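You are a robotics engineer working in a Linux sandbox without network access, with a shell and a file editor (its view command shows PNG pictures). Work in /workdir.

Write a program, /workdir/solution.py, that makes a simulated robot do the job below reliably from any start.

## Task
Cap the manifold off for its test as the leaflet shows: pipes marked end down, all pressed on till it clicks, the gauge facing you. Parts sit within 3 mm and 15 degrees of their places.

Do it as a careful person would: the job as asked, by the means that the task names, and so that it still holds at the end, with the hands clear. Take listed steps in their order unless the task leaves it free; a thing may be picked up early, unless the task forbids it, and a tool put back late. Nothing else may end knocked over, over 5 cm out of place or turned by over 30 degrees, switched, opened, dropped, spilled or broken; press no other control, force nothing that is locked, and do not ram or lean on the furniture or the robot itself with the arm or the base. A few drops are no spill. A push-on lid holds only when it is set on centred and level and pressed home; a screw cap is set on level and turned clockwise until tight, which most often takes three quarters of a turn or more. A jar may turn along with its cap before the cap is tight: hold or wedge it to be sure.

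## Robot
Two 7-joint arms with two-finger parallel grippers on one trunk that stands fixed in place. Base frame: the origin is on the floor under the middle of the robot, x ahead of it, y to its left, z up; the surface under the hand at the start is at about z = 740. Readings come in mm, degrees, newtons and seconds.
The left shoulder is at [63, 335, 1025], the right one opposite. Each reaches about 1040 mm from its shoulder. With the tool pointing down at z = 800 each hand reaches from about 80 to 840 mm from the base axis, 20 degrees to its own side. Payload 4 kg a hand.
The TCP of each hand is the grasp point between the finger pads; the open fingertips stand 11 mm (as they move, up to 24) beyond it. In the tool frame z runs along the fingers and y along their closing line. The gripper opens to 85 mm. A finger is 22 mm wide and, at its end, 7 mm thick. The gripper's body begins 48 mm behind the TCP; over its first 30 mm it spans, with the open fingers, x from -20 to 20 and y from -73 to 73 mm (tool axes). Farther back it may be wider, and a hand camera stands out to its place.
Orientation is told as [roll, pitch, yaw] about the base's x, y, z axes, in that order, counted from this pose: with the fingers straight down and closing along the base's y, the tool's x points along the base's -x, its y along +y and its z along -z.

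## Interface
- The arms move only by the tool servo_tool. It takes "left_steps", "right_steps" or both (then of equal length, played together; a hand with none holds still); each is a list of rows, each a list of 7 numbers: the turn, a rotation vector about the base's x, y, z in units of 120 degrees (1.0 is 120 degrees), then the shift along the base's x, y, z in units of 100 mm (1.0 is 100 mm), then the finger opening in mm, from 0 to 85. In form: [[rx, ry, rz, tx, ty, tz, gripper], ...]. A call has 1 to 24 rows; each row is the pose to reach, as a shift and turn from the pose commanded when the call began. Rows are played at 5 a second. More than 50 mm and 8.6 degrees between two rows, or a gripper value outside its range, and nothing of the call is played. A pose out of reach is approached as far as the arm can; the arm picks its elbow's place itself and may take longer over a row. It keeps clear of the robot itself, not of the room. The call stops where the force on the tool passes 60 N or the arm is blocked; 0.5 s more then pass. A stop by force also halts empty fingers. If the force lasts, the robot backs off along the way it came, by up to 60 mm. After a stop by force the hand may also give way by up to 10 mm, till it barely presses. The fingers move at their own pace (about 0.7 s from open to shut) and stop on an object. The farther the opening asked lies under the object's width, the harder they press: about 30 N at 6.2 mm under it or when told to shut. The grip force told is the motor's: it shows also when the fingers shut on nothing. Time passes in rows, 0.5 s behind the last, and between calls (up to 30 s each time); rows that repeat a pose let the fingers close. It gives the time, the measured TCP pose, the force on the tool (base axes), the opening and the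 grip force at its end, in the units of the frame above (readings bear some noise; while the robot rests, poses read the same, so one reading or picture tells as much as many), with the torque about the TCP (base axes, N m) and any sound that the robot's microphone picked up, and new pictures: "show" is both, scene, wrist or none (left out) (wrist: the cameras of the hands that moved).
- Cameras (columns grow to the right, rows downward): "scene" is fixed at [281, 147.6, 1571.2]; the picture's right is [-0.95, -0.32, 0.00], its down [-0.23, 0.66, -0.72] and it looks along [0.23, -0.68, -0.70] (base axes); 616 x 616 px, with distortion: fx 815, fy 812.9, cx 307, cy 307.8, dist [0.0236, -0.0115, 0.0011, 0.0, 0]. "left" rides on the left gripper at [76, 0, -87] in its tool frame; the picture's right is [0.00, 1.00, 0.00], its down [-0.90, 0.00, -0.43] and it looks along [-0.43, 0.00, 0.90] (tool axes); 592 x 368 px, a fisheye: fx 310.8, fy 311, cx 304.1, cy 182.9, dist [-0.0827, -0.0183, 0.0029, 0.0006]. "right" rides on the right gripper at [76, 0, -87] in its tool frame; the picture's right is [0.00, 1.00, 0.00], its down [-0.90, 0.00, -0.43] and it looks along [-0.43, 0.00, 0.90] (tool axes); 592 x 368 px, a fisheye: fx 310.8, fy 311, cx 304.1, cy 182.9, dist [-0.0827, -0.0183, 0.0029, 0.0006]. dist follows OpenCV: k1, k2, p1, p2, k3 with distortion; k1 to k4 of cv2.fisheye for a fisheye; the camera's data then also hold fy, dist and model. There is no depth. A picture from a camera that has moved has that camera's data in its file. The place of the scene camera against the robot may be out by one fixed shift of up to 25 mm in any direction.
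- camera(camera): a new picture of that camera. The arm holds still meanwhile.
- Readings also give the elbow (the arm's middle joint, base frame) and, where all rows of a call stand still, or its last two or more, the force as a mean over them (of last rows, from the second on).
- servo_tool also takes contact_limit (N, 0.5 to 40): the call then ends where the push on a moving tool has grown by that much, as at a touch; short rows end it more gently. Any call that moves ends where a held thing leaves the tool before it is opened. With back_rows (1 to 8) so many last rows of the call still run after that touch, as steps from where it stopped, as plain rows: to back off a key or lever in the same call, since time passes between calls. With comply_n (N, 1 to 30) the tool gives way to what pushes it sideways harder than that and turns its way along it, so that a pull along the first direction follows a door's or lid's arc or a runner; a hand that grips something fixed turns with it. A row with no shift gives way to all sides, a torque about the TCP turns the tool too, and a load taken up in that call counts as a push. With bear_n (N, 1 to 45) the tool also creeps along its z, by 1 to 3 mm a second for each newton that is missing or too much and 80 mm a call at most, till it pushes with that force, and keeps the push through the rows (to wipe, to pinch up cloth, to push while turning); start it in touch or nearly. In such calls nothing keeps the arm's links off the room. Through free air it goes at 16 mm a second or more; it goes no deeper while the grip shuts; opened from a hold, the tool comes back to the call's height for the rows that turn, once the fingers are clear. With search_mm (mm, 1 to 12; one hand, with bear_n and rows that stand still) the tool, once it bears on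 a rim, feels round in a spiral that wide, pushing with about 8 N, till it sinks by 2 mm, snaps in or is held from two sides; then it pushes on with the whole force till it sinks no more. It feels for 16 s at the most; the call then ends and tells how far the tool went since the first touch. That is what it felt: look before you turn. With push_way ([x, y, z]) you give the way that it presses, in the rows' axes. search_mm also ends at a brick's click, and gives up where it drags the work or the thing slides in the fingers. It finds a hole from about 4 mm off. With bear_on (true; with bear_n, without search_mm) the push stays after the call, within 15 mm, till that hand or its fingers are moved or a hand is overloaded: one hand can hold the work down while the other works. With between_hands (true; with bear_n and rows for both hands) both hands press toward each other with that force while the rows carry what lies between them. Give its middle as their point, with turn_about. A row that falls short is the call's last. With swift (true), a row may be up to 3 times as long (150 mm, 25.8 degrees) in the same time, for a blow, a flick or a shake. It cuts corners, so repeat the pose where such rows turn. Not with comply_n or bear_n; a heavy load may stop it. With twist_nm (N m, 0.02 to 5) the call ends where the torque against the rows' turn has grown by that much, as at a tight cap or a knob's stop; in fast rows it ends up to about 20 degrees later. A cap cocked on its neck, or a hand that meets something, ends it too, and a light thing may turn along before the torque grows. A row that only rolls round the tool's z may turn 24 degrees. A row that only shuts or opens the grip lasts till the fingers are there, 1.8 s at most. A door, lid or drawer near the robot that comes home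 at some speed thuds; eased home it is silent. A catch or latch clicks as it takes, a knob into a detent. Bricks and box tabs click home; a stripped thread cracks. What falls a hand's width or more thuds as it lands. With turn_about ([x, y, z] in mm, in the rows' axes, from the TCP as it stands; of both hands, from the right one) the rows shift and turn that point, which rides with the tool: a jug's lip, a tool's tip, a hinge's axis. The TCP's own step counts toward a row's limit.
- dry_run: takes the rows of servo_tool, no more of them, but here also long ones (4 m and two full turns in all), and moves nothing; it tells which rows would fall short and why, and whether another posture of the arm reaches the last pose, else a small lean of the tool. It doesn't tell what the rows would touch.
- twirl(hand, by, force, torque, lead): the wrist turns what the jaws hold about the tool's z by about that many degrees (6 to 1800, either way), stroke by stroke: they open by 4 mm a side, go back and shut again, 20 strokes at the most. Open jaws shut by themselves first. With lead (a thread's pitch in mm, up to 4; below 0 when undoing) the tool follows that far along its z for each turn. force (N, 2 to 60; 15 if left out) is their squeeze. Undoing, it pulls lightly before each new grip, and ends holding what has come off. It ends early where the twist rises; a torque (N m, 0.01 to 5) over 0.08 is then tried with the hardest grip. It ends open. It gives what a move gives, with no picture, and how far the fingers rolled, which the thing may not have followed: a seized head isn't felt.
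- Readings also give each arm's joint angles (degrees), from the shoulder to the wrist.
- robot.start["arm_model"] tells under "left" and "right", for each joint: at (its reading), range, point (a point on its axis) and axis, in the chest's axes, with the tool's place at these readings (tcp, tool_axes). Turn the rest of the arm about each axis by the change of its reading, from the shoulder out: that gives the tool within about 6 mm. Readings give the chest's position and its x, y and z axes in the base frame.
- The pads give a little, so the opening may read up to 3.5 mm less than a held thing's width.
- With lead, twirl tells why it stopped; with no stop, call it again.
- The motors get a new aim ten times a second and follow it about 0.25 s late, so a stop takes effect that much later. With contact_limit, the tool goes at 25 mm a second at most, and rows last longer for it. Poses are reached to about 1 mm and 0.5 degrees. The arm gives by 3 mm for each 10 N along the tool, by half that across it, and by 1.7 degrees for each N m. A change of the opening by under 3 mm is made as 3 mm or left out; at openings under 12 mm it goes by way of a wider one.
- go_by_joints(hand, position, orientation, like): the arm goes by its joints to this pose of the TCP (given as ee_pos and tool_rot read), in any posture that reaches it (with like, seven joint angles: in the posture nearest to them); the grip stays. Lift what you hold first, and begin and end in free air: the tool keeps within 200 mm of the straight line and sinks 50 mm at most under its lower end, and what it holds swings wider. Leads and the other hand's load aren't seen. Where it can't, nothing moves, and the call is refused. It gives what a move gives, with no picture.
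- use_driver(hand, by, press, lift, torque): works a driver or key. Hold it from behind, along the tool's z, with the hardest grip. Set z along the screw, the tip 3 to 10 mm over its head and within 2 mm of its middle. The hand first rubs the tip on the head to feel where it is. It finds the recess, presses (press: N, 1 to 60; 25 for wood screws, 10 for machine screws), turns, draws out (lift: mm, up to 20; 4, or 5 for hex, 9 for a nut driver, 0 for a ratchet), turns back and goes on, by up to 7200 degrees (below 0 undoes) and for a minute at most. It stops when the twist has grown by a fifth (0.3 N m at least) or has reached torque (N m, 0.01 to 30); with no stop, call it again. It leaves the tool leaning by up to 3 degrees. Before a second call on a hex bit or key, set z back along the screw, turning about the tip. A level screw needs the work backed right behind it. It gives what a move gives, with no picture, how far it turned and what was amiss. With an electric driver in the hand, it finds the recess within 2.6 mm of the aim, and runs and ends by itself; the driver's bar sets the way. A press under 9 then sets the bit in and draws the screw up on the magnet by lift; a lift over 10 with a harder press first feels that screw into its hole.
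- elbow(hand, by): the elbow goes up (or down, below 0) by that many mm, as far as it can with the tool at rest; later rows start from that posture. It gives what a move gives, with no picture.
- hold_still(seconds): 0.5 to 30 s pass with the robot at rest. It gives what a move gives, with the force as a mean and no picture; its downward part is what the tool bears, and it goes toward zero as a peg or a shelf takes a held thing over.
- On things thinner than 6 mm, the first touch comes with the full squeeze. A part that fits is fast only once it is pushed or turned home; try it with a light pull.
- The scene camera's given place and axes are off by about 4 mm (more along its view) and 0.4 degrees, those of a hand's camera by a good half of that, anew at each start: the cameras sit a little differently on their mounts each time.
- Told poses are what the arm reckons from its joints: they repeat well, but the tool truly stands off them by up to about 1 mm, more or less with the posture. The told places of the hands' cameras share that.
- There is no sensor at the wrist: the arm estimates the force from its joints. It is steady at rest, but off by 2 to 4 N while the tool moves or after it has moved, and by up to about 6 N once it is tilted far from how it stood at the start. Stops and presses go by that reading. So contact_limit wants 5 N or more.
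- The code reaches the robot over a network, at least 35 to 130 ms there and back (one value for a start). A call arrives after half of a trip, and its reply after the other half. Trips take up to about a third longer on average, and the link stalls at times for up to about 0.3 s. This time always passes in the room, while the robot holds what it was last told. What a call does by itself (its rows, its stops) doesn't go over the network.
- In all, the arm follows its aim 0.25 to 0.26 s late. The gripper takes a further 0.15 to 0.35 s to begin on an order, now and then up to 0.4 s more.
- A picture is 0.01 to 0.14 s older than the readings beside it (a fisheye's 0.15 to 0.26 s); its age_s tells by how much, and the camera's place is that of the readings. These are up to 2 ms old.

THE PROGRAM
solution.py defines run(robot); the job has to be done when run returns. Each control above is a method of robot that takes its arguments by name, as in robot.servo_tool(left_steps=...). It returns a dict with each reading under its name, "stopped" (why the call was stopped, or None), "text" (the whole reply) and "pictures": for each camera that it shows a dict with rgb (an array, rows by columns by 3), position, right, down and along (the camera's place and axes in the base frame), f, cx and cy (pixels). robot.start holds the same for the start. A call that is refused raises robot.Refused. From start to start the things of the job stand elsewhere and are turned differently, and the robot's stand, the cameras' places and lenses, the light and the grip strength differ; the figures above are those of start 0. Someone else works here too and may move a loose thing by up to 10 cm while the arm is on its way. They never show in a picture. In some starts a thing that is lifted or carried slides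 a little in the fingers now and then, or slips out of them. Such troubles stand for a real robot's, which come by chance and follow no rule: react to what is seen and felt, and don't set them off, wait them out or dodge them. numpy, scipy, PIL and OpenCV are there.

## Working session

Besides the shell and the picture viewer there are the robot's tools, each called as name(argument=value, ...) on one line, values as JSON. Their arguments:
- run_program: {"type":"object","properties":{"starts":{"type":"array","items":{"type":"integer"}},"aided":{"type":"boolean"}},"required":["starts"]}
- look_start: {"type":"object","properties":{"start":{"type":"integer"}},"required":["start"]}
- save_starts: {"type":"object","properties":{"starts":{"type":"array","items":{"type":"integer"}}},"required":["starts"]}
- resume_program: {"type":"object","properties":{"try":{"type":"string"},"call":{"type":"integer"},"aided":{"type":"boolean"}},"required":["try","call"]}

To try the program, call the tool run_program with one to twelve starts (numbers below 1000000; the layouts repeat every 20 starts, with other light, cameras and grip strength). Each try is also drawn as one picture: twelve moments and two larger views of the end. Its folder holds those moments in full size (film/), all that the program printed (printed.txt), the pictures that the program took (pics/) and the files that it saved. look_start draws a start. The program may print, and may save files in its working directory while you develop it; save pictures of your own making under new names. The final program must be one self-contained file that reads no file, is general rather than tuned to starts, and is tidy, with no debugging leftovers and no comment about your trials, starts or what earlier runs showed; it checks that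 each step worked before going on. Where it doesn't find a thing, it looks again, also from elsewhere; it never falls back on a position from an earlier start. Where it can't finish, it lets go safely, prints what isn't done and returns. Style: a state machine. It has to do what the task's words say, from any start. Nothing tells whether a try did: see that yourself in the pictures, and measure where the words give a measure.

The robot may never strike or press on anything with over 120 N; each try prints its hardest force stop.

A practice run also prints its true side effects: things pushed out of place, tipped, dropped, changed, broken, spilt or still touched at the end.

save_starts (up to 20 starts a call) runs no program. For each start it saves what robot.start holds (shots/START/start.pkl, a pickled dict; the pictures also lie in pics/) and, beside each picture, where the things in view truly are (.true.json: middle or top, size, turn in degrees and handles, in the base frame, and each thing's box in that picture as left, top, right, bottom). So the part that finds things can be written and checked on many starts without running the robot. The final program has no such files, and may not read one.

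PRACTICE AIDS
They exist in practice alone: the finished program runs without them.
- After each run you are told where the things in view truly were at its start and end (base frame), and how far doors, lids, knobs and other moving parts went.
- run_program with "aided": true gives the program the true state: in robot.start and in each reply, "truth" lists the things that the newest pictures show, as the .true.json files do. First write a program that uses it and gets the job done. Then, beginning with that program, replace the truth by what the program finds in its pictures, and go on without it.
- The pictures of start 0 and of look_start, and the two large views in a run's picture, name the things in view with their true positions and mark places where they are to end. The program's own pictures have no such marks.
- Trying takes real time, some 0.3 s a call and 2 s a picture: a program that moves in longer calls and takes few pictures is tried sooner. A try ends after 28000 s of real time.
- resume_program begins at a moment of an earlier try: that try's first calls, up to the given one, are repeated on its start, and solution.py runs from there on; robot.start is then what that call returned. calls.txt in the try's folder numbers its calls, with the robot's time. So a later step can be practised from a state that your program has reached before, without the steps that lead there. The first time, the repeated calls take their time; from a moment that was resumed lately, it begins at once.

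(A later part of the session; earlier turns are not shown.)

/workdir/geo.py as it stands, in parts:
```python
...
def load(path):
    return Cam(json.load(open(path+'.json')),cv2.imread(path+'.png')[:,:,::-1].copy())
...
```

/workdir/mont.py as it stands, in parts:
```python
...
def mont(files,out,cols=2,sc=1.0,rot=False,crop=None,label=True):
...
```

```bash
cd /workdir && sed -n 370,460p runs/023_start136/log.txt | cut -c1-230
```

```text
  TRUTH [([609.0, -363.0, 748.0], -90.0, 90)]
  at [608.6, -364.5, 747.5] lean 90.0 hd -90.0 -> choose
  cpu 3.2
LOCATE yellow pipe
    274 19  [668.4, -365.2, 835.1] [-0.3, -0.2, 39.2] F [-2.0, -1.0, 2.0] w 85.1 t 535.5  
    275 9 show=wrist [660.9, -364.8, 830.7] [0.0, -0.1, 0.1] F [-0.0, -2.0, 1.0] w 85.1 t 537.8  
    277 8 show=wrist [565.3, -365.1, 846.1] [0.0, -0.1, 0.1] F [-1.0, -2.0, 1.0] w 85.1 t 540.3  
    279 17 show=wrist [608.2, -407.9, 846.8] [0.1, 0.0, 90.1] F [-1.0, 0.0, 1.0] w 85.1 t 544.5  
    281 17 show=wrist [651.1, -364.6, 830.3] [0.1, -0.1, 179.9] F [-1.0, -2.0, 1.0] w 85.1 t 548.8  
  agree examine [0.98, 0.97, 0.02] [608.3, -364.5, 747.5]
  TRUTH [([609.0, -363.0, 748.0], -90.0, 90)]
  at [608.3, -364.5, 747.5] lean 90.0 hd -90.5 -> grasp
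  cpu 4.0
GRASP yellow pipe
RIGHT yellow pipe
SHOVE yellow pipe
    283 2  [651.1, -364.6, 830.2] [0.1, -0.1, 179.9] F [-1.0, -2.0, 1.0] w 0.0 t 556.4  
    284 3  [665.9, -368.8, 813.5] [0.1, -0.1, 179.9] F [-2.0, -3.0, 1.0] w 0.0 t 557.6  
    285 11 contact_limit=8 [666.0, -369.2, 771.8] [0.1, -0.1, 179.9] F [-2.0, -1.0, 2.0] w 0.0 t 560.4  
    286 19 contact_limit=8 [602.2, -368.1, 772.7] [0.2, -0.1, 179.8] F [-1.0, -1.0, 4.0] w 0.0 t 564.8 stopped in row 19 (right hand): the force on the tool changed by as mu 
    287 3  [601.5, -369.3, 813.7] [0.1, -0.1, 179.9] F [-1.0, -2.0, 1.0] w 0.0 t 566.0  
LOCATE yellow pipe
    289 19  [597.4, -365.5, 846.7] [-0.4, -0.3, 38.9] F [0.0, -2.0, 1.0] w 85.1 t 570.8  
    290 9 show=wrist [596.6, -364.0, 846.4] [-0.1, -0.1, 0.2] F [-1.0, -3.0, 2.0] w 85.1 t 573.2  
    292 8 show=wrist [500.6, -364.0, 830.4] [-0.1, -0.1, 0.2] F [0.0, -2.0, 1.0] w 85.1 t 575.6  
    294 17 show=wrist [543.7, -407.5, 846.1] [0.0, -0.1, 90.3] F [-3.0, -2.0, 0.0] w 85.1 t 579.9  
    296 17 show=wrist [587.2, -364.4, 846.1] [0.0, 0.0, 179.9] F [-1.0, -3.0, -0.0] w 85.1 t 584.2  
  agree examine [0.99, 0.97, 0.03] [545.6, -363.3, 747.5]
  TRUTH [([546.0, -362.0, 748.0], -90.0, 90)]
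  at [545.6, -363.3, 747.5] lean 90.0 hd -90.5 -> grasp
  cpu 3.6
GRASP yellow pipe
RIGHT yellow pipe
SHOVE yellow pipe
    298 2  [587.2, -364.5, 846.1] [0.0, 0.0, 179.9] F [-1.0, -3.0, -0.0] w 0.0 t 591.6  
    299 3  [602.3, -367.7, 812.9] [0.0, -0.1, 179.9] F [0.0, -3.0, -2.0] w 0.0 t 592.9  
    300 4  [602.3, -367.8, 813.2] [0.0, 0.0, 179.9] F [-0.0, -3.0, -2.0] w 0.0 t 594.3  
    301 4  [602.3, -367.8, 813.2] [0.0, 0.0, 179.9] F [-0.0, -3.0, -2.0] w 0.0 t 595.7  
    302 11 contact_limit=8 [602.9, -367.4, 771.9] [0.1, 0.0, 179.9] F [-1.0, -1.0, 2.0] w 0.0 t 598.5  
    303 13 contact_limit=8 [595.9, -365.5, 773.3] [0.3, 0.0, -179.8] F [-1.0, 1.0, 3.0] w 0.0 t 599.9 stopped in row 4 (right hand): the force on the tool changed by as muc 
    304 3  [595.9, -367.3, 813.3] [0.1, 0.1, -179.9] F [-1.0, -2.0, 0.0] w 0.0 t 601.1  
LOCATE yellow pipe
    306 19  [591.7, -363.6, 847.0] [-0.3, -0.1, 39.1] F [-1.0, -2.0, 1.0] w 85.1 t 605.9  
    307 9 show=wrist [590.9, -361.7, 846.8] [0.0, -0.1, 0.3] F [-0.0, -1.0, 2.0] w 85.1 t 608.3  
    309 8 show=wrist [495.9, -361.9, 830.8] [0.0, -0.2, 0.3] F [-0.0, -2.0, 0.0] w 85.1 t 610.7  
    311 17 show=wrist [538.8, -404.2, 846.6] [0.0, -0.1, 89.9] F [-1.0, 0.0, -0.0] w 85.1 t 615.0  
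    313 17 show=wrist [582.0, -361.7, 846.5] [0.1, -0.1, 180.0] F [-0.0, -2.0, -0.0] w 85.1 t 619.3  
  agree examine [0.98, 0.97, 0.02] [540.9, -363.5, 747.5]
  TRUTH [([541.0, -362.0, 748.0], -90.0, 90)]
  at [540.9, -363.5, 747.5] lean 90.0 hd -90.2 -> grasp
  cpu 3.6
GRASP yellow pipe
RIGHT yellow pipe
SHOVE yellow pipe
    315 2  [582.0, -361.7, 846.6] [0.1, -0.1, 180.0] F [-0.0, -2.0, -0.0] w 0.0 t 627.8  
    316 19  [595.4, -366.3, 820.4] [-0.3, 0.0, 39.2] F [-1.0, -3.0, 1.0] w 0.0 t 632.6  
    317 6  [599.0, -367.3, 813.1] [-0.3, 0.1, 0.1] F [0.0, -1.0, 2.0] w 0.0 t 634.4  
    318 11 contact_limit=8 [599.8, -367.6, 773.1] [-0.5, 0.0, 0.2] F [2.0, -1.0, 6.0] w 0.0 t 637.2  
    319 13 contact_limit=8 [597.1, -366.0, 772.8] [-0.6, 0.0, 0.6] F [-3.0, -0.0, 3.0] w 0.0 t 638.4 stopped in row 3 (right hand): the force on the tool changed by as muc 
    320 3  [597.1, -367.4, 813.7] [0.1, -0.2, 0.1] F [-0.0, -3.0, 2.0] w 0.0 t 639.5  
  cpu 3.0
LOCATE yellow pipe
    322 6 show=wrist [591.9, -362.1, 846.6] [-0.2, -0.1, 0.0] F [-1.0, -2.0, 1.0] w 85.1 t 641.5  
    324 8 show=wrist [496.4, -362.2, 831.1] [-0.2, -0.1, 0.0] F [-0.0, -1.0, 1.0] w 85.1 t 643.9  
    326 17 show=wrist [539.8, -405.4, 846.9] [0.0, -0.2, 89.9] F [-0.0, -3.0, 0.0] w 85.1 t 648.2  
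    328 17 show=wrist [582.7, -362.4, 846.6] [0.0, 0.0, 179.9] F [-1.0, -2.0, 2.0] w 85.1 t 652.5  
  agree examine [0.98, 0.97, 0.02] [540.0, -363.3, 747.5]
  TRUTH [([540.0, -362.0, 748.0], -90.0, 90)]
  at [540.0, -363.3, 747.5] lean 90.0 hd -90.2 -> grasp
  cpu 3.2
GRASP yellow pipe
RIGHT yellow pipe
SHOVE yellow pipe
  cpu 5.6
LOCATE yellow pipe
    330 19  [590.5, -363.0, 846.1] [-0.2, -0.1, 39.1] F [-1.0, -2.0, -0.0] w 85.1 t 666.7  
    331 9 show=wrist [592.0, -363.4, 846.8] [-0.1, -0.3, 0.1] F [-1.0, -2.0, 1.0] w 85.1 t 669.1  
    333 8 show=wrist [497.4, -363.8, 830.7] [0.0, -0.1, 0.1] F [0.0, -1.0, 0.0] w 85.1 t 671.5  
    335 17 show=wrist [539.8, -406.7, 846.8] [0.1, -0.2, 90.0] F [-0.0, -2.0, 2.0] w 85.1 t 675.7  
    337 17 show=wrist [583.2, -363.6, 846.5] [-0.2, 0.0, -179.8] F [-1.0, -2.0, 1.0] w 85.1 t 680.0  
  agree examine [0.98, 0.97, 0.02] [540.0, -363.2, 747.5]
  TRUTH [([540.0, -362.0, 748.0], -90.0, 90)]
  at [540.0, -363.2, 747.5] lean 90.0 hd -90.0 -> grasp
  cpu 3.3
GRASP yellow pipe
RIGHT yellow pipe
SHOVE yellow pipe
  cpu 4.9
FAILED yellow pipe [540.0, -363.0, 748.0]
LOCATE red pipe
    339 19  [605.5, -304.7, 869.7] [0.0, -0.3, 39.6] F [-0.0, -1.0, 2.0] w 30.7 t 694.1  
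```

```bash
cd /workdir && ls runs/023_start136 && ls runs/023_start136/pics | head -150 | tail -60 | tr '\n' ' ' && cat seg.sh && cat mont.py
```

```text
calls.txt
film
film.png
log.txt
pics
printed.txt
replies.pkl
solution.py
worlds.pkl
1086_right.json 1086_right.png 1088_right.json 1088_right.png 1090_right.json 1090_right.png 1092_right.json 1092_right.png 1102_right.json 1102_right.png 1104_right.json 1104_right.png 1106_right.json 1106_right.png 1108_right.json 1108_right.png 111_right.json 111_right.png 1123_right.json 1123_right.png 1125_right.json 1125_right.png 1127_right.json 1127_right.png 1129_right.json 1129_right.png 1132_right.json 1132_right.png 1137_right.json 1137_right.png 114_right.json 114_right.png 1150_right.json 1150_right.png 1152_right.json 1152_right.png 1154_right.json 1154_right.png 1156_right.json 1156_right.png 1173_right.json 1173_right.png 1175_right.json 1175_right.png 1177_right.json 1177_right.png 1179_right.json 1179_right.png 1182_right.json 1182_right.png 1187_right.json 1187_right.png 1198_right.json 1198_right.png 1200_right.json 1200_right.png 1202_right.json 1202_right.png 1204_right.json 1204_right.png #!/bin/bash
# seg.sh run from to : log lines between call numbers
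awk -v a=$2 -v b=$3 '{ if ($1 ~ /^[0-9]+$/) n=$1; if (n>=a && n<=b) print }' runs/$1/log.txt | sed 's/^ *//; s/stopped in row \([0-9]*\) (right hand)/STOP\1/; s/, /,/g; s/the force on the tool changed by as muc/touch/; s/\.0\b//g' | cut -c1-${4:-170}
import sys,cv2,numpy as np
def mont(files,out,cols=2,sc=1.0,rot=False,crop=None,label=True):
    ims=[]
    for f in files:
        a=cv2.imread(f) if isinstance(f,str) else f
        if crop: a=a[crop[1]:crop[3],crop[0]:crop[2]]
        if rot: a=a[::-1,::-1]
        a=cv2.resize(a,None,fx=sc,fy=sc,interpolation=cv2.INTER_CUBIC if sc>1 else cv2.INTER_AREA)
        if label and isinstance(f,str): cv2.putText(a,f.split('/')[-1][:-4],(3,14),0,0.45,(0,255,255),1)
        ims.append(a)
    h=max(i.shape[0] for i in ims); w=max(i.shape[1] for i in ims)
    ims=[cv2.copyMakeBorder(i,0,h-i.shape[0],0,w-i.shape[1],0) for i in ims]
    while len(ims)%cols: ims.append(np.zeros_like(ims[0]))
    cv2.imwrite(out,np.vstack([np.hstack(ims[i:i+cols]) for i in range(0,len(ims),cols)]))
```

```bash
cd /workdir && cat src/e_world.py
```

```text
# ---------------------------------------------------------------------------------- world

BENCH = 740
HOLE_FLOOR = 6  # how far above the bench a part stands in the rack or the block
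GOOD, POOR = 0.55, 0.3  # agreement between a body and its pictures
ROUND = ("pipe", "liner", "stop end")


class World:
    """What is known of the bench and the things on it."""

    def __init__(self):
        self.bench = BENCH
        self.manifold, self.rack, self.block = Body("manifold"), Body("rack"), Body("block")
        self.parts = [Body("gauge")]
        self.parts += [Body(kind, colour) for kind in ("handle", "pipe") for colour in OUTLET_COLOURS]
        self.parts += [Body(kind) for kind in ("liner", "stop end") for _ in OUTLETS]
        self.leaflet = None  # the frame of its foot
        self.seated = []
        self.decoys = []  # (name, position) where something merely looked like a part

    def others(self, body=None):
        bodies = [self.manifold, self.rack, self.block, *self.parts]
        return [other for other in bodies if other is not body and other.frame is not None]

    def loose(self):
        return [part for part in self.parts if part not in self.seated]

    def support(self, point, body=None):
        """The height of whatever is there to stand on at this point."""
        height = self.bench
        for other in self.others(body):
            local = apply(inverse(other.frame), point)
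            for solid in other.solids:
                if solid.flat and (np.abs(local - solid.centre) < solid.half)[:2].all():
                    height = max(height, other.position[2] + 2 * solid.half[2])
        return height

    def resting(self, body, frame):
        """The same pose, raised or lowered till the body rests there."""
        level = self.support(frame[:3, 3], body)
        if lean(frame) < 10 and body.kind in ("pipe", "liner", "gauge"):
            level = min(level, self.bench + HOLE_FLOOR)
        return shift(z=level - body.bottom(frame)) @ frame

    def window(self, picture, body, frame, pixel=0.3, margin=10):
        floor = self.support(frame[:3, 3], body) if lean(frame) < 10 else -np.inf
        return Window(picture, body, frame, self.others(body), pixel, margin, floor)

    def agreement(self, pictures, body, frame):
        return agreement([self.window(picture, body, frame, 0.5, 6) for picture in pictures], frame)

    def guesses(self, picture, body, ray, any_way):
        """For each way of resting, the pose near this ray that the picture favours; the best first."""
        def on_ray(frame):
            frame = self.resting(body, placed(frame, picture.point_at(ray, self.bench + 10)))
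            return self.resting(body, placed(frame, picture.point_at(ray, frame[2, 3])))

        pixel = np.clip(body.radius / 40, 0.7, 3)
        window = self.window(picture, body, on_ray(np.eye(4)), pixel, body.radius + 10)
        fits = [ranked(window.slide(on_ray(frame)) for frame in headings)[0]
                for headings in rests_of(body.kind)[:None if any_way else 1]]
        return [self.resting(body, frame) for frame, _ in ranked(fits)]

    def sightings(self, picture, body, any_way=False):
        """The poses in which the picture seems to show this body, each with its quality."""
        for _, ray in picture.patches(body, self.others(body), self.bench + 10):
            frame = self.guesses(picture, body, ray, any_way)[0]
            window = self.window(picture, body, frame, np.clip(body.radius / 60, 0.5, 2), 8)
            frame, _ = refine([window], frame, ON_BENCH)
            if self.plausible(picture, body, frame[:3, 3], any_way):
                yield frame, agreement([window], frame).quality

    def seek(self, picture, body, any_way=False, least=GOOD):
        """The pose where the picture shows this body best, or None."""
        return best([(None, least), *self.sightings(picture, body, any_way)])

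    def plausible(self, picture, body, point, anywhere):
        """Whether the body can be at this point; unless it has strayed, it is with the rest of the kit."""
        if any(name == str(body) and length((point - decoy)[:2]) < 20 for name, decoy in self.decoys):
            return False
        if body is self.manifold:
            return True
        if not picture.overlooks(point) or self.ground(point) > self.bench + 60:
            return False
        if body.kind in ("pipe", "liner"):
            return anywhere or self.support(point) > self.bench + HOLE_FLOOR
        return anywhere or length(point - self.manifold.position) < 330

    def forget_moved(self, picture):
        for part in self.loose():
            if part.frame is not None and picture.overlooks(part.position):
                found = self.agreement([picture], part, part.frame)
                if found.seen > 0.7 and found.match < POOR:
                    part.frame = None

    def find(self, pictures, bodies):
        """Finds those of the bodies that are missing.

        Brass, wood and yellow look alike, so what fits all the pictures best is settled first.
        """
        def merit(body, frame):
            views = [picture for picture in pictures if picture.overlooks(frame[:3, 3])]
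            found = self.agreement(views, body, frame)
            return found.quality * found.seen if found.quality > GOOD else 0

        missing = {str(body): body for body in bodies if body.frame is None}
        found = [(body, frame) for body, picture in product(missing.values(), pictures)
                 for frame, quality in self.sightings(picture, body) if quality > POOR]
        for sample, frame in sorted(found, key=lambda each: -merit(*each)):
            body = next((body for body in bodies if body.frame is None and str(body) == str(sample)), None)
            if body and merit(body, frame):
                body.frame = frame
                if body.kind == "gauge" and self.block.frame is None:
                    self.add_block(pictures, body)

    def add_block(self, pictures, gauge):
        """The gauge comes standing in a block."""
        views = [picture for picture in pictures if picture.overlooks(gauge.position)]
        gauge.frame, _ = self.fit(views, gauge, shift(z=HOLE_FLOOR) @ gauge.frame, ON_BENCH)
        self.block.frame = placed(self.manifold.frame, (*gauge.position[:2], self.bench))

    def fit(self, pictures, body, frame, ways):
        """The pose near this one that explains the pictures best, and its score."""
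        return refine([self.window(picture, body, frame) for picture in pictures], frame, ways)

    def examine(self, pictures, body, any_way):
        """The body's pose from close pictures, the first from above; None if it is not there."""
        ray = body.position - pictures[0].eye
        guesses = self.guesses(pictures[0], body, ray, any_way) + ([] if any_way else [body.frame])
        fits = [self.fit(pictures, body, guess, ON_BENCH) for guess in guesses]
        for start in [best(fits), body.frame, *self.lodgings(pictures, body)] if any_way else []:
            frame, _ = self.fit(pictures, body, start, ANY_WAY)
            frame, score = self.fit(pictures, body, frame, ANY_WAY)
            if self.is_borne(body, frame):
                fits.append((frame, score - 0.1 * abs(score)))
        for frame, _ in ranked(fits):
            found = self.agreement(pictures, body, frame)
            if found.is_credible if any_way else found.quality > GOOD:
                return shift(*frame[:3, 3]) if body.kind in ROUND and lean(frame) < 1 else frame
        return None

    def gaps(self, points, without, limit):
        return np.minimum(self.clearances(points, without, limit), points[:, 2] - self.bench)

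    def is_borne(self, body, frame):
        """Whether the body, in this pose, lies on something."""
        points = apply(frame, np.vstack([body.corners * (1, 1, share) for share in np.linspace(0, 1, 6)]))
        return self.gaps(points, body, 10).min() < 4 and body.bottom(frame) > self.bench - 4

    def lodgings(self, pictures, body):
        """Likely poses of a part that may have come to rest on anything, any way up."""
        span = np.arange(-90, 91, 4)
        points = np.array(list(product(span, span, range(4, 160, 4)))) + (*body.position[:2], self.bench)
        gaps = self.gaps(points, body, body.radius)
        points = points[(gaps > 0) & (gaps < body.radius)]
        evidence = sum(picture.evidence(body, self.others(body), self.bench + 20, points) for picture in pictures)
        fits = []
        for _ in range(4):
            peak = points[evidence.argmax()]
            near = np.linalg.norm(points - peak, axis=1) < body.radius
            evidence[near] = 0
            fits += self.best_attitudes(pictures, body, peak, points[near])
        return [frame for frame, _ in ranked(fits)[:4]]

    def best_attitudes(self, pictures, body, middle, points):
        """Rough fits of the body, at any of the points round a middle."""
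        pixel = body.radius / 30
        windows = [self.window(picture, body, shift(*middle), pixel, 2 * body.radius) for picture in pictures]
        found = []
        for attitude in attitudes_of(body.kind):
            scores = sum(window.scores_at(placed(attitude, middle), points) for window in windows)
            found.append((placed(attitude, points[scores.argmax()]), scores.max()))
        return [refine(windows, frame, ANY_WAY) for frame, _ in ranked(found)[:5]]

    def ground(self, points):
        """The height of the bench under each point, with the leaflet that leans behind the manifold."""
        x, y, _ = apply(inverse(self.manifold.frame), points).T
        beyond = x - 112
        if self.leaflet is not None:
            beyond = np.minimum(beyond, apply(inverse(self.leaflet), points)[..., 0] + 3)
        return self.bench + np.where(y > -300, np.clip(1.8 * beyond, 0, 265), 0) + 500 * (y < -540)

    def clearances(self, points, without, limit=10):
        """The distance of each point from the things on the bench, up to a limit."""
        return np.min([body.distances(points, limit) for body in self.others(without)], axis=0)

    def headroom(self, clouds):
        """For each cloud of points, how far it must rise to pass well over everything."""
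        corners = [apply(body.frame, solid.corners) for body in self.others() for solid in body.solids]
        low, high = np.array([(each.min(0) - 12, each.max(0) + 12) for each in corners]).transpose(1, 0, 2)
        rises = []
        for points in clouds:
            over = ((points[:, None, :2] > low[:, :2]) & (points[:, None, :2] < high[:, :2])).all(2)
            unknown = np.linalg.norm((points - self.manifold.position)[:, :2], axis=1) > 380
            level = np.maximum(np.where(over, high[:, 2], 0).max(1), self.ground(points) + np.where(unknown, 110, 35))
            rises.append((level + 6 - points[:, 2]).max())
        return np.array(rises)
```

```bash
cd /workdir && ls runs/023_start136/pics | grep png | sort -n | awk -F_ '$1>270 && $1<340' | tr '\n' ' '; python3 -c "
from mont import mont
import glob
fs=sorted(glob.glob('runs/023_start136/pics/*_right.png'),key=lambda f:int(f.split('/')[-1].split('_')[0]))
sel=[f for f in fs if 272<int(f.split('/')[-1].split('_')[0])<285]+[f for f in fs if 328<int(f.split('/')[-1].split('_')[0])<340]
print(sel)
mont([sel[0],sel[2],sel[4],sel[6]],'v/a.png',2)"
```

```text
272_right.png 276_right.png 295_right.png 297_right.png 307_right.png 309_right.png 311_right.png 313_right.png 316_right.png 318_right.png 321_right.png 323_right.png 333_right.png 335_right.png 337_right.png 339_right.png ['runs/023_start136/pics/276_right.png', 'runs/023_start136/pics/333_right.png', 'runs/023_start136/pics/335_right.png', 'runs/023_start136/pics/337_right.png', 'runs/023_start136/pics/339_right.png']Traceback (most recent call last):
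  File "<string>", line 7, in <module>
    mont([sel[0],sel[2],sel[4],sel[6]],'v/a.png',2)
                               ~~~^^^
IndexError: list index out of range
```

View /workdir/v/a.png

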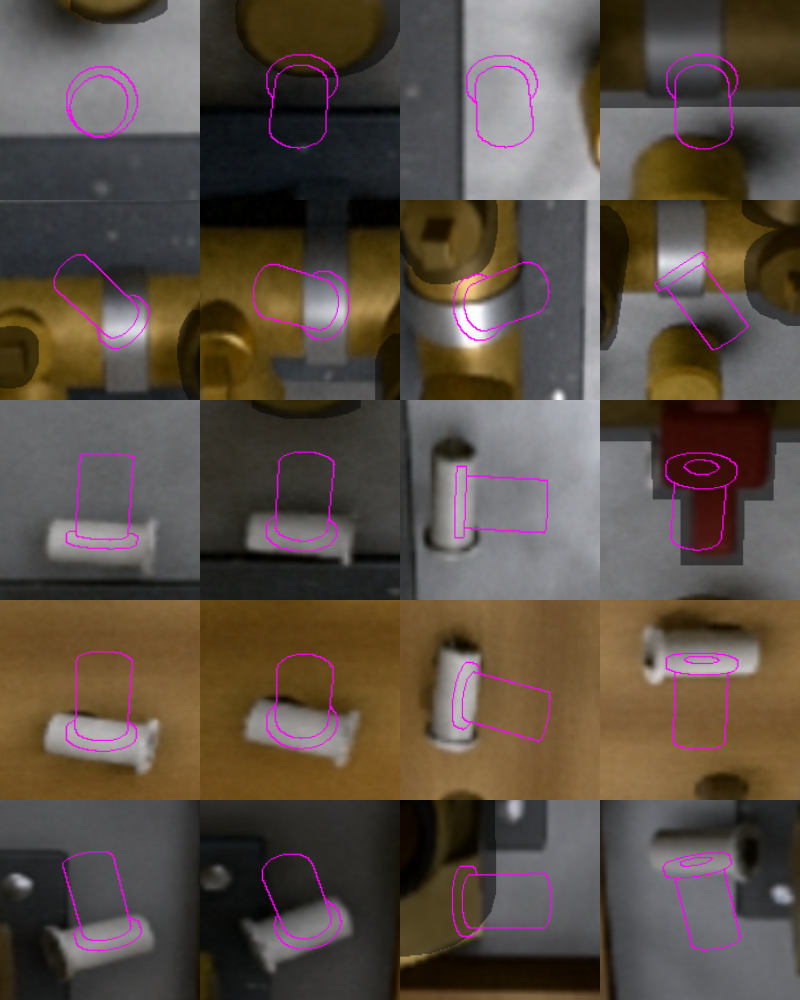

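```bash
cd /workdir && python3 -c "
from mont import mont
d='runs/023_start136/pics/'
mont([d+'297_right.png',d+'307_right.png',d+'333_right.png',d+'337_right.png'],'v/a2.png',2)"; ./seg.sh 023_start127 760 850 200 | head -150
```

```text
760 13 show=wrist [571.4,3.4,867.3] [-0.1,-0.1,90.1] F [2,-1,1] w 85.2 t 1602.1  
762 17 show=wrist [614.4,45.9,867.5] [-0.1,0,179.9] F [-1,1,0] w 85.2 t 1606.5  
agree examine [0.9,0.57,0.3] [575.3,37.4,747]
agree examine [0.9,0.56,0.29] [572.2,35.8,747]
agree examine [0.91,0.49,0.35] [579.9,51,751.9]
agree examine [0.89,0.37,0.4] [564.6,38.9,751.9]
TRUTH [([823,-456,747],73,85)]
at [571.3,45.5,747] lean 85 hd -64 -> search
cpu 5.2
SEARCH liner
at [802.8,-12.5,747] lean 85 hd 6.5 -> locate
LOCATE liner
764 19  [696.6,-41.4,867.1] [-0.1,0,41.4] F [-0,0,2] w 85.2 t 1616.5  
765 7 show=wrist [710.8,-55.7,866.7] [-0.3,-0.1,18.4] F [-1,-2,0] w 85.2 t 1618.5  
agree examine [0.92,0.65,0] [834.8,-54.6,748.2]
TRUTH [([823,-456,747],73,85)]
at [834.8,-54.6,748.2] lean 2.6 hd 15.3 -> choose
LOCATE liner
767 7 show=wrist [726.7,-97.2,867.2] [-0.1,-0.1,14.9] F [-0,0,1] w 85.2 t 1621.9  
agree examine [0.94,0.62,0] [829.7,-51.1,750.4]
TRUTH [([823,-456,747],73,85)]
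at [829.7,-51.1,750.4] lean 8.3 hd 1 -> grasp
GRASP liner
RIGHT liner
769 9  [809.7,-66.5,811.4] [2.9,-30.3,29.4] F [-4,0,7] w 26.9 t 1626.5  
770 5  [814.6,-62.4,793.2] [3,-30.5,29.4] F [-12,-4,12] w 26.9 t 1628.6  
771 4  [814.8,-62.4,793] [3.3,-30.6,29.4] F [-18,-6,16] w 27.1 t 1630  
BACK_OFF liner
773 2  [808,-67.7,806.1] [3,-30.2,29.3] F [-3,1,2] w 27.6 t 1632  
LOCATE liner
775 12 show=wrist [723.6,-94.4,879.6] [-0.3,-0.3,15] F [1,1,2] w 85.2 t 1635.3  
agree examine [0.9,0.65,0] [837.1,-47.9,751.9]
TRUTH [([823,-456,747],73,85)]
at [837.1,-47.9,751.9] lean 7.7 hd 9.6 -> grasp
GRASP liner
RIGHT liner
777 8  [816.2,-62.1,815.7] [3,-30.8,22.3] F [-6,-2,10] w 28.1 t 1640.2  
778 5  [819.1,-49.9,796.7] [3.7,-31,22.8] F [-16,-1,16] w 41.5 t 1641.8  
779 4  [820,-49.4,795.2] [3.5,-31.1,23.1] F [-22,4,20] w 44.4 t 1643.2  
BACK_OFF liner
781 2  [815.2,-67.9,801.3] [3.5,-30.1,22.7] F [-3,1,0] w 29.3 t 1644.5 STOP2: the held thing left the tool; the comma 
BACK_OFF liner
783 2  [804.1,-74.3,823] [3.5,-30.2,22.7] F [1,1,1] w 26.9 t 1645.6  
LOCATE liner
785 12 show=wrist [722.8,-93.4,879.4] [-0.2,0.8,14.9] F [1,1,1] w 85.2 t 1649.4  
agree examine [0.94,0.6,0] [837.6,-60.9,751.9]
TRUTH [([823,-456,747],73,85)]
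at [837.6,-60.9,751.9] lean 9.6 hd -3.3 -> grasp
GRASP liner
RIGHT liner
787 8  [817.2,-78.5,814.5] [6.2,-29.5,22.6] F [-5,-3,8] w 29.3 t 1654.9  
788 5  [818.5,-64.6,798.4] [6.9,-29.4,23.2] F [-22,-0,17] w 36 t 1657  
789 4  [819.1,-64.1,797.3] [7,-29.4,23.5] F [-36,1,25] w 39.1 t 1658.4  
BACK_OFF liner
791 2  [818.2,-83.2,803.4] [6.7,-29.2,23.1] F [-4,-0,2] w 24.7 t 1660.6 STOP2: the held thing left the tool; the comma 
BACK_OFF liner
793 2  [808.1,-91.6,823.6] [6.9,-29.2,22.7] F [-0,-0,-0] w 26.9 t 1661.8  
LOCATE liner
795 12 show=wrist [726.6,-105,879] [0.3,0.8,14.3] F [0,0,1] w 85.2 t 1665.1  
agree examine [0.98,0.66,0] [839.6,-60.9,749.4]
TRUTH [([823,-456,747],73,85)]
at [839.6,-60.9,749.4] lean 34.5 hd -54 -> grasp
GRASP liner
RIGHT liner
797 22  [814.6,-50.3,812.1] [-14,30.3,129] F [-5,1,8] w 28.3 t 1673.5  
798 5  [818.9,-52.9,797.6] [-13.4,30.6,129] F [-21,3,20] w 33.1 t 1675.6  
799 4  [818.7,-54.8,795.8] [-14,29.1,129.6] F [-40,-0,32] w 37.7 t 1677.6  
BACK_OFF liner
801 2  [815.4,-57.6,796.6] [-13.3,28.5,129.9] F [-9,-1,6] w 26.9 t 1679.3  
LOCATE liner
803 19  [744,-101,880] [-4.4,-3.4,33.3] F [-0,0,2] w 85.2 t 1684.2  
804 7 show=wrist [725.5,-103.8,880.4] [-0.4,-0.6,14.5] F [0,1,1] w 85.2 t 1686.2  
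agree examine [0.96,0.66,0] [839.4,-62.9,750.2]
TRUTH [([823,-456,747],73,85)]
at [839.4,-62.9,750.2] lean 25.8 hd -66.3 -> grasp
GRASP liner
RIGHT liner
806 22  [821.2,-61.9,820.7] [-12.9,14.3,138.6] F [-4,3,8] w 28.3 t 1694.5  
807 5  [820.3,-69.2,799.8] [-12.6,14,138.4] F [-32,-5,24] w 40.1 t 1696.6  
808 4  [820.4,-69,800.4] [-11.3,13.3,138.9] F [-36,-10,34] w 38.9 t 1698  
BACK_OFF liner
810 2  [824.4,-61,810.1] [-12.4,13.5,138.3] F [-17,2,12] w 30.7 t 1699.6  
LOCATE liner
812 19  [738,-111.4,872.7] [-1.4,0,21] F [1,2,-0] w 85.2 t 1705.2  
813 6 show=wrist [727.1,-106,879.1] [-0.1,0.1,14.1] F [-0,-0,-1] w 85.2 t 1707.8  
agree examine [0.94,0.63,0] [837.9,-68.1,749.9]
TRUTH [([823,-456,747],73,85)]
at [837.9,-68.1,749.9] lean 9.5 hd 16.6 -> grasp
GRASP liner
RIGHT liner
814 dry right hand would fall short: row 7,8,9,10,11 (row 7: joint 4 at its end (1 is at the shoulder); short by 18 mm and 239 degrees; another postur
816 9  [816,-85.9,815.4] [2.7,-30.3,29.9] F [-4,-1,8] w 28.3 t 1713.9  
817 5  [818.9,-74.8,798.2] [3.1,-30.5,30.1] F [-25,-6,19] w 36.5 t 1715.5  
818 4  [819,-74.7,797.9] [2.7,-30.7,30.2] F [-43,-7,30] w 36.7 t 1716.9  
BACK_OFF liner
820 2  [817.4,-83.6,801.8] [3.7,-30.1,30] F [-5,1,2] w 29.5 t 1719.5 STOP2: the held thing left the tool; the comma 
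BACK_OFF liner
822 2  [808.5,-91.3,824.4] [3.6,-30.1,29.9] F [-1,0,0] w 27.1 t 1720.7  
LOCATE liner
824 12 show=wrist [729.2,-110.8,880.5] [0.5,-0.1,14] F [-0,-0,-0] w 84.7 t 1724  
agree examine [0.97,0.63,0] [835.9,-62.1,752.4]
TRUTH [([823,-456,747],73,85)]
at [835.9,-62.1,752.4] lean 29 hd -59.7 -> grasp
GRASP liner
RIGHT liner
826 22  [822.5,-63.1,821.1] [-11.7,14.9,145.6] F [-4,3,9] w 29.3 t 1732.5  
827 5  [821.1,-71.8,800.7] [-10.7,14.9,145.3] F [-29,-7,24] w 40.8 t 1734.8  
828 4  [821.6,-72.1,798.5] [-10.7,14.3,145.8] F [-34,-14,30] w 45.1 t 1736.3  
BACK_OFF liner
830 2  [821.4,-67.9,808.1] [-10.5,14.3,145.4] F [-18,-4,9] w 31.7 t 1737.4  
LOCATE liner
832 19  [741.2,-100.4,877.2] [-1.6,-1.2,28.4] F [0,0,0] w 85.2 t 1742.3  
833 6 show=wrist [726.2,-104.4,878.9] [-0.7,0.3,14.6] F [-0,-0,2] w 85.2 t 1744.1  
agree examine [0.97,0.63,0] [836.4,-62.4,752.4]
TRUTH [([823,-456,747],73,85)]
at [836.4,-62.4,752.4] lean 28.7 hd -57.5 -> grasp
GRASP liner
RIGHT liner
835 19  [811.5,-72.9,885.1] [-15.6,10.4,133.6] F [1,2,1] w 27.1 t 1752.1  
836 4  [820.3,-64.7,820.7] [-15.1,15.2,146.6] F [-6,2,12] w 28.8 t 1753.5  
837 5  [820.9,-70.9,794.9] [-13.2,14.1,146] F [-25,-4,18] w 48.5 t 1755.8  
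838 4  [821,-70.8,795.4] [-12.6,13.6,146.4] F [-33,-8,20] w 48 t 1757.3  
BACK_OFF liner
840 2  [819.7,-67.3,807.5] [-12.5,13.7,146] F [-12,2,3] w 29.5 t 1758.4  
FAILED liner [836,-62,752]
LOCATE stop end
842 19  [603.1,-472.9,924.2] [-1.3,-2.8,27.8] F [1,-1,1] w 41.5 t 1763.7  
843 8 show=wrist [546.2,-562.6,861.5] [-0.2,0.9,-0.2] F [-1,0,1] w 41.5 t 1765.9  
agree examine [1,0.96,0] [493.2,-563.1,754.9]
at [493.2,-563.1,754.9] lean 0 hd 0 -> grasp
GRASP stop end
845 7 show=wrist [493.7,-562.8,802.6] [-0.2,0.9,-0.2] F [-0,0,1] w 41.5 t 1768.5  
agree grasp [1,0.95,0.03] [493.1,-563,754.9]
846 4  [493.2,-563.1,796.8] [-0.2,0.9,-0.2] F [-0,1,0] w 41.5 t 1770  
847 4  [493.2,-563.1,796.7] [-0.2,0.9,-0.2] F [-0,1,0] w 41.5 t 1771.4  
848 8 contact_limit=8 [493.6,-562.8,766.3] [-0.2,0.9,-0.2] F [-0,1,3] w 41.5 t 1773.6  
849 2  [493.6,-562.7,766.5] [-0.2,0.9,-0.2] F [-0,1,3] w 26.4 t 1775.3  
in hand [0.3,0,11.6]
true    [0.4,-0.3,11.5]
DROP stop end row 5 of 12 [559,-605,887]
850 7  [576.6,-616.4,902.3] [0.1,1,-0.2] F [0,1,-1] w 32.4 t 1777.5  heard: thud
```

View /workdir/v/a2.png

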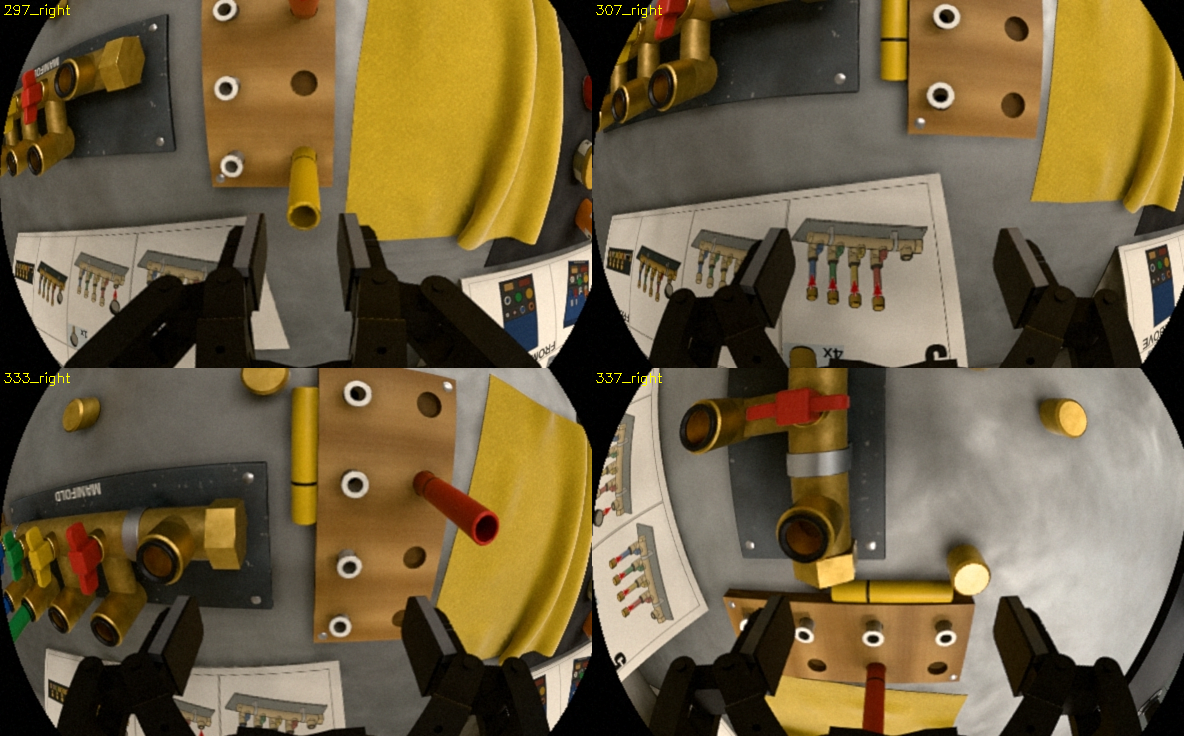

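```bash
cd /workdir && python3 -c "
from mont import mont
import glob
fs=sorted(glob.glob('runs/023_start127/pics/*_right.png'),key=lambda f:int(f.split('/')[-1].split('_')[0]))
print([f.split('/')[-1][:-10] for f in fs if 700<int(f.split('/')[-1].split('_')[0])<1000])
"; ls runs/023_start127/film | head -20; sed -n '/^def leaflet_foot/,/^def /p' src/d_vision.py; cat devhook.py; cat drophook.py
```

```text
['701', '703', '705', '707', '709', '712', '714', '716', '718', '720', '723', '726', '729', '731', '733', '737', '739', '741', '743', '746', '748', '750', '752', '754', '756', '758', '760', '762', '764', '766', '768', '770', '772', '775', '777', '779', '781', '783', '786', '788', '791', '793', '795', '797', '800', '802', '804', '809', '811', '813', '815', '818', '820', '823', '825', '827', '830', '832', '840', '850', '860', '870', '879', '890', '899', '909', '911', '922', '924', '926', '928', '931', '933', '935', '937', '940', '944', '956', '958', '968', '970', '972', '974', '977', '979', '983', '985', '987', '989']
00_0s.png
01_81s.png
02_132s.png
03_268s.png
04_414s.png
05_719s.png
06_894s.png
07_1227s.png
08_1514s.png
09_2074s.png
10_2425s.png
11_2776s.png
def leaflet_foot(pictures, manifold):
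    """The frame, with y along it, of the straight edge behind the manifold where the bench turns to paper.

    If no such edge shows, the leaflet may be as near as the manifold itself.
    """
    def brightness_at(picture, points):
        spots = picture.project(points).T[::-1]
        hidden = map_coordinates(picture.usable, spots, order=0) == 0
        return np.ma.array(map_coordinates(picture.rgb[..., 2], spots, order=1), mask=hidden) / picture.brightness

    depths, fits = range(85, 260), [(manifold, 0.25)]
    grid = np.array([[(depth, y, 0) for depth in depths] for y in range(-160, 161, 16)])
    for frame in (manifold @ turn(Z, angle) for angle in range(-22, 23)):
        profiles = np.ma.hstack([brightness_at(picture, apply(frame, grid)) for picture in pictures])
        rises = np.ma.median(profiles[3:] - profiles[:-3], axis=1).filled(0)
        fits.append((frame @ shift(depths[rises.argmax()]), rises.max()))
    return best(fits)


def calibrate(pictures, manifold):


# ===== development hooks (not part of the final program)
import pickle as _pickle, time as _time, traceback as _tb
def plog(*a):
    with open('log.txt', 'a') as f: print(*a, file=f)
_KNOWN = ('time_s','left_','right_ee','right_tool','right_ft','right_mean','right_wrist','right_grip','right_joint','right_elbow','right joints','chest','left joints','stopped in')
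_T0, _LIMIT, _CALLS = _time.time(), 3600, 2200
class _Spy:
    def __init__(s, robot): s.r = robot; s.start = robot.start; s.Refused = robot.Refused; s.n = 0; s.worlds = {}; s.all = [robot.start]; s.truth = robot.start.get('truth')
    def __getattr__(s, name):
        def call(**kw):
            if _time.time() - _T0 > _LIMIT or s.n > _CALLS: raise KeyboardInterrupt('guard')
            try: r = getattr(s.r, name)(**kw)
            except s.r.Refused as e:
                plog('   REFUSED', name, e); s.all.append(str(e)); raise
            s.n += 1; s.all.append({k: v for k, v in r.items() if k != 'arm_model'})
            rows = kw.get('right_steps') or kw.get('left_steps') or []
            opt = ' '.join(f'{k}={v}' for k, v in kw.items() if 'steps' not in k)
            if name == 'dry_run':
                if 'fall short' in r['text']: plog('   ', s.n, 'dry', r['text'][:150])
                return r
            if r.get('truth') is not None: s.truth = r['truth']
            extra = [l for l in r['text'].split('\n') if not l.startswith(_KNOWN)]
            plog('   ', s.n, len(rows), opt, r['right_ee_pos'], r['right_tool_rot'], 'F', np.round(r['right_ft_force']).tolist(), 'w', r['right_gripper_width'], 't', r['time_s'], (r['stopped'] or '')[:70], ' | '.join(extra)[:200])
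            return r
        return call
def _r(v, n=1): return np.round(np.asarray(v, float), n).tolist()
def _wrap(name):
    f = getattr(Job, name)
    def g(self):
        t = _time.process_time()
        plog(name.upper(), self.part or '')
        if name == 'locate' and self.part in self.strayed: self.robot.worlds[self.robot.n] = ([(b.kind, b.colour, None if b.frame is None else b.frame.copy()) for b in [self.world.manifold, self.world.rack, self.world.block, *self.world.parts]], self.world.parts.index(self.part))
        out = f(self)
        part = self.part
        if name == 'calibrate': plog('  manifold', _r(self.world.manifold.position, 2), _r(heading(self.world.manifold.frame[:3, 0]), 2), 'mount', _r(self.mount[:3, 3]), _r(turn_between(np.eye(4), self.mount), 2))
        if name == 'survey': plog('  ', [(str(b), None if b.frame is None else _r(b.position, 0)) for b in self.world.parts])
        if name in ('locate', 'press', 'give_up') and part is not None and part in self.strayed:
            tr = [(x['centre'], x.get('yaw'), x.get('tilt')) for x in self.robot.truth or [] if 'centre' in x and part.kind in x['name'] and (part.colour or '') in x['name']]
            kn = [o.position for o in self.world.others(part) if o.kind == part.kind]
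            plog('  TRUTH', [t for t in tr if not any(length(t[0] - k) < 6 for k in kn)])
        if name in ('locate', 'search') and part.frame is not None: plog('  at', _r(part.position), 'lean', _r(lean(part.frame)), 'hd', _r(heading(part.frame[:3, 0])), '->', out.__name__)
        if name in ('grasp', 'carry', 'right') and self.held:
            plog('  in hand', _r(self.held.in_hand[:3, 3]))
            tr = [apply(inverse(self.arm.tool), x.get('centre') or x.get('middle')) for x in self.robot.truth or [] if part.kind in x['name']]
            if tr: plog('  true   ', _r(min(tr, key=length)))
        if name == 'press': plog('  done' if out == self.tick_off else '  not done', self.arm.clicks, self.clicks_due)
        if _time.process_time() - t > 2: plog('  cpu', _r(_time.process_time() - t))
        return out
    g.__name__ = name
    setattr(Job, name, g)
for _n in 'find_manifold calibrate survey search locate grasp right shove put_down carry insert press back_off give_up finish'.split(): _wrap(_n)
_agreement = World.agreement
def _agr(self, pictures, body, frame):
    a = _agreement(self, pictures, body, frame)
    import sys
    caller = sys._getframe(1).f_code.co_name
    if caller in ('grasp', 'check', 'examine'): plog('  agree', caller, _r([a.seen, a.match, a.spill], 2), _r(frame[:3, 3]))
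    return a
World.agreement = _agr
def run(robot):
    spy = _Spy(robot)
    try: Job(spy).run()
    except BaseException: plog(_tb.format_exc()); print(_tb.format_exc()[-600:])
    _pickle.dump(spy.all, open('replies.pkl', 'wb')); _pickle.dump(spy.worlds, open('worlds.pkl', 'wb'))

# ===== drop test (development only)
_carry, _give_up, _dropped, _rng = Job.carry, Job.give_up, [], {}
_KINDS = ('pipe', 'liner', 'stop end', 'gauge')
def _drop_carry(self):
    arm, step = self.arm, self.steps[0]
    rng = _rng.setdefault(0, np.random.default_rng(int(self.robot.start['pictures']['right']['rgb'].sum())))
    if any(step is s for s in _dropped) or self.part.kind not in _KINDS: return _carry(self)
    _dropped.append(step)
    above = SAG
    poses = [arm.aim]
    for leg in self.way_to(shift(z=self.fitting.depth + above) @ self.home @ inverse(self.held.in_hand)): poses += along([poses[-1], *leg], LADEN)[1:]
    n = len(poses); k = int(rng.integers(3, 7) if self.part.kind in ('pipe', 'liner') and rng.random() < 0.55 else rng.integers(5, n)); poses = poses[1:] + poses[-1:] * 12
    first = max(k - 12, 0)
    if first: arm.servo(poses[:first])
    rows = [arm.row(p) for p in poses[first:k + 2]]
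    for r in rows[max(k - 2 - first, 0):]: r[6] = self.held.width + 6
    plog('DROP', self.part, 'row', k, 'of', n, _r(poses[k][:3, 3], 0))
    arm.read(self.robot.servo_tool(right_steps=rows)); arm.aim = arm.tool
    arm.set_grip(0)
    self.mishaps -= 1
    if abs(arm.opening - self.held.width) < 3.5: plog('  (still held)')
    raise Slipped()
_drop_carry.__name__ = 'carry'
Job.carry = _drop_carry
def _skip(self):
    if not self.surveyed or not self.steps: return _give_up(self)
    plog('FAILED', self.part, _r(self.last_known, 0))
    if self.held: self.put_down()
    step = self.steps.pop(0)
    if 'pipe' in step.name: self.steps = [s for s in self.steps if s.place != step.place]
    if self.part in self.world.parts and self.part.frame is not None: self.world.seated.append(self.part)
    self.part, self.mishaps, self.misses = None, 0, []
    return self.choose
_skip.__name__ = 'give_up'
Job.give_up = _skip
MOST_TRIES = 11
_search = Job.search
def _short_search(self):
    out = _search(self)
    return self.give_up if self.part.frame is None else out
_short_search.__name__ = 'search'
Job.search = _short_search
```

```bash
cd /workdir && python3 - <<'E'
import json,glob
for s in range(20):
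    out={}
    for f in glob.glob(f'shots/{s}/**/*.true.json',recursive=True):
        d=json.load(open(f))
        things=d if isinstance(d,list) else d.get('things',d)
        for t in (things if isinstance(things,list) else things.values()):
            n=t.get('name')
            if not any(k in n for k in ('handle','pipe','liner','stop')): out[n]=t
    if s==0: print(list(out.values())[:2])
    print(s,[(n,[round(v) for v in (t.get('middle') or t.get('top') or t.get('position'))]) for n,t in out.items()])
E
```

```text
[]
0 []
1 []
2 []
3 []
4 []
5 []
6 []
7 []
8 []
9 []
10 []
11 []
12 []
13 []
14 []
15 []
16 []
17 []
18 []
19 []
```

```bash
cd /workdir && python3 -c "
from mont import mont
d='runs/023_start127/'
mont([d+'film/08_1514s.png',d+'pics/924_right.png',d+'pics/935_right.png',d+'pics/956_right.png'],'v/a2.png',2)
mont([f'shots/{s}/pics/000_scene.png' for s in (0,4,7,9,12,16)],'v/a3.png',3,0.7)"; ls shots shots/0 shots/0/pics
```

```text
shots:
0
1
10
11
12
13
14
15
16
17
18
19
2
3
4
5
6
7
8
9

shots/0:
pics
start.pkl

shots/0/pics:
000_left.json
000_left.png
000_left.true.json
000_right.json
000_right.png
000_right.true.json
000_scene.json
000_scene.png
000_scene.true.json
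```

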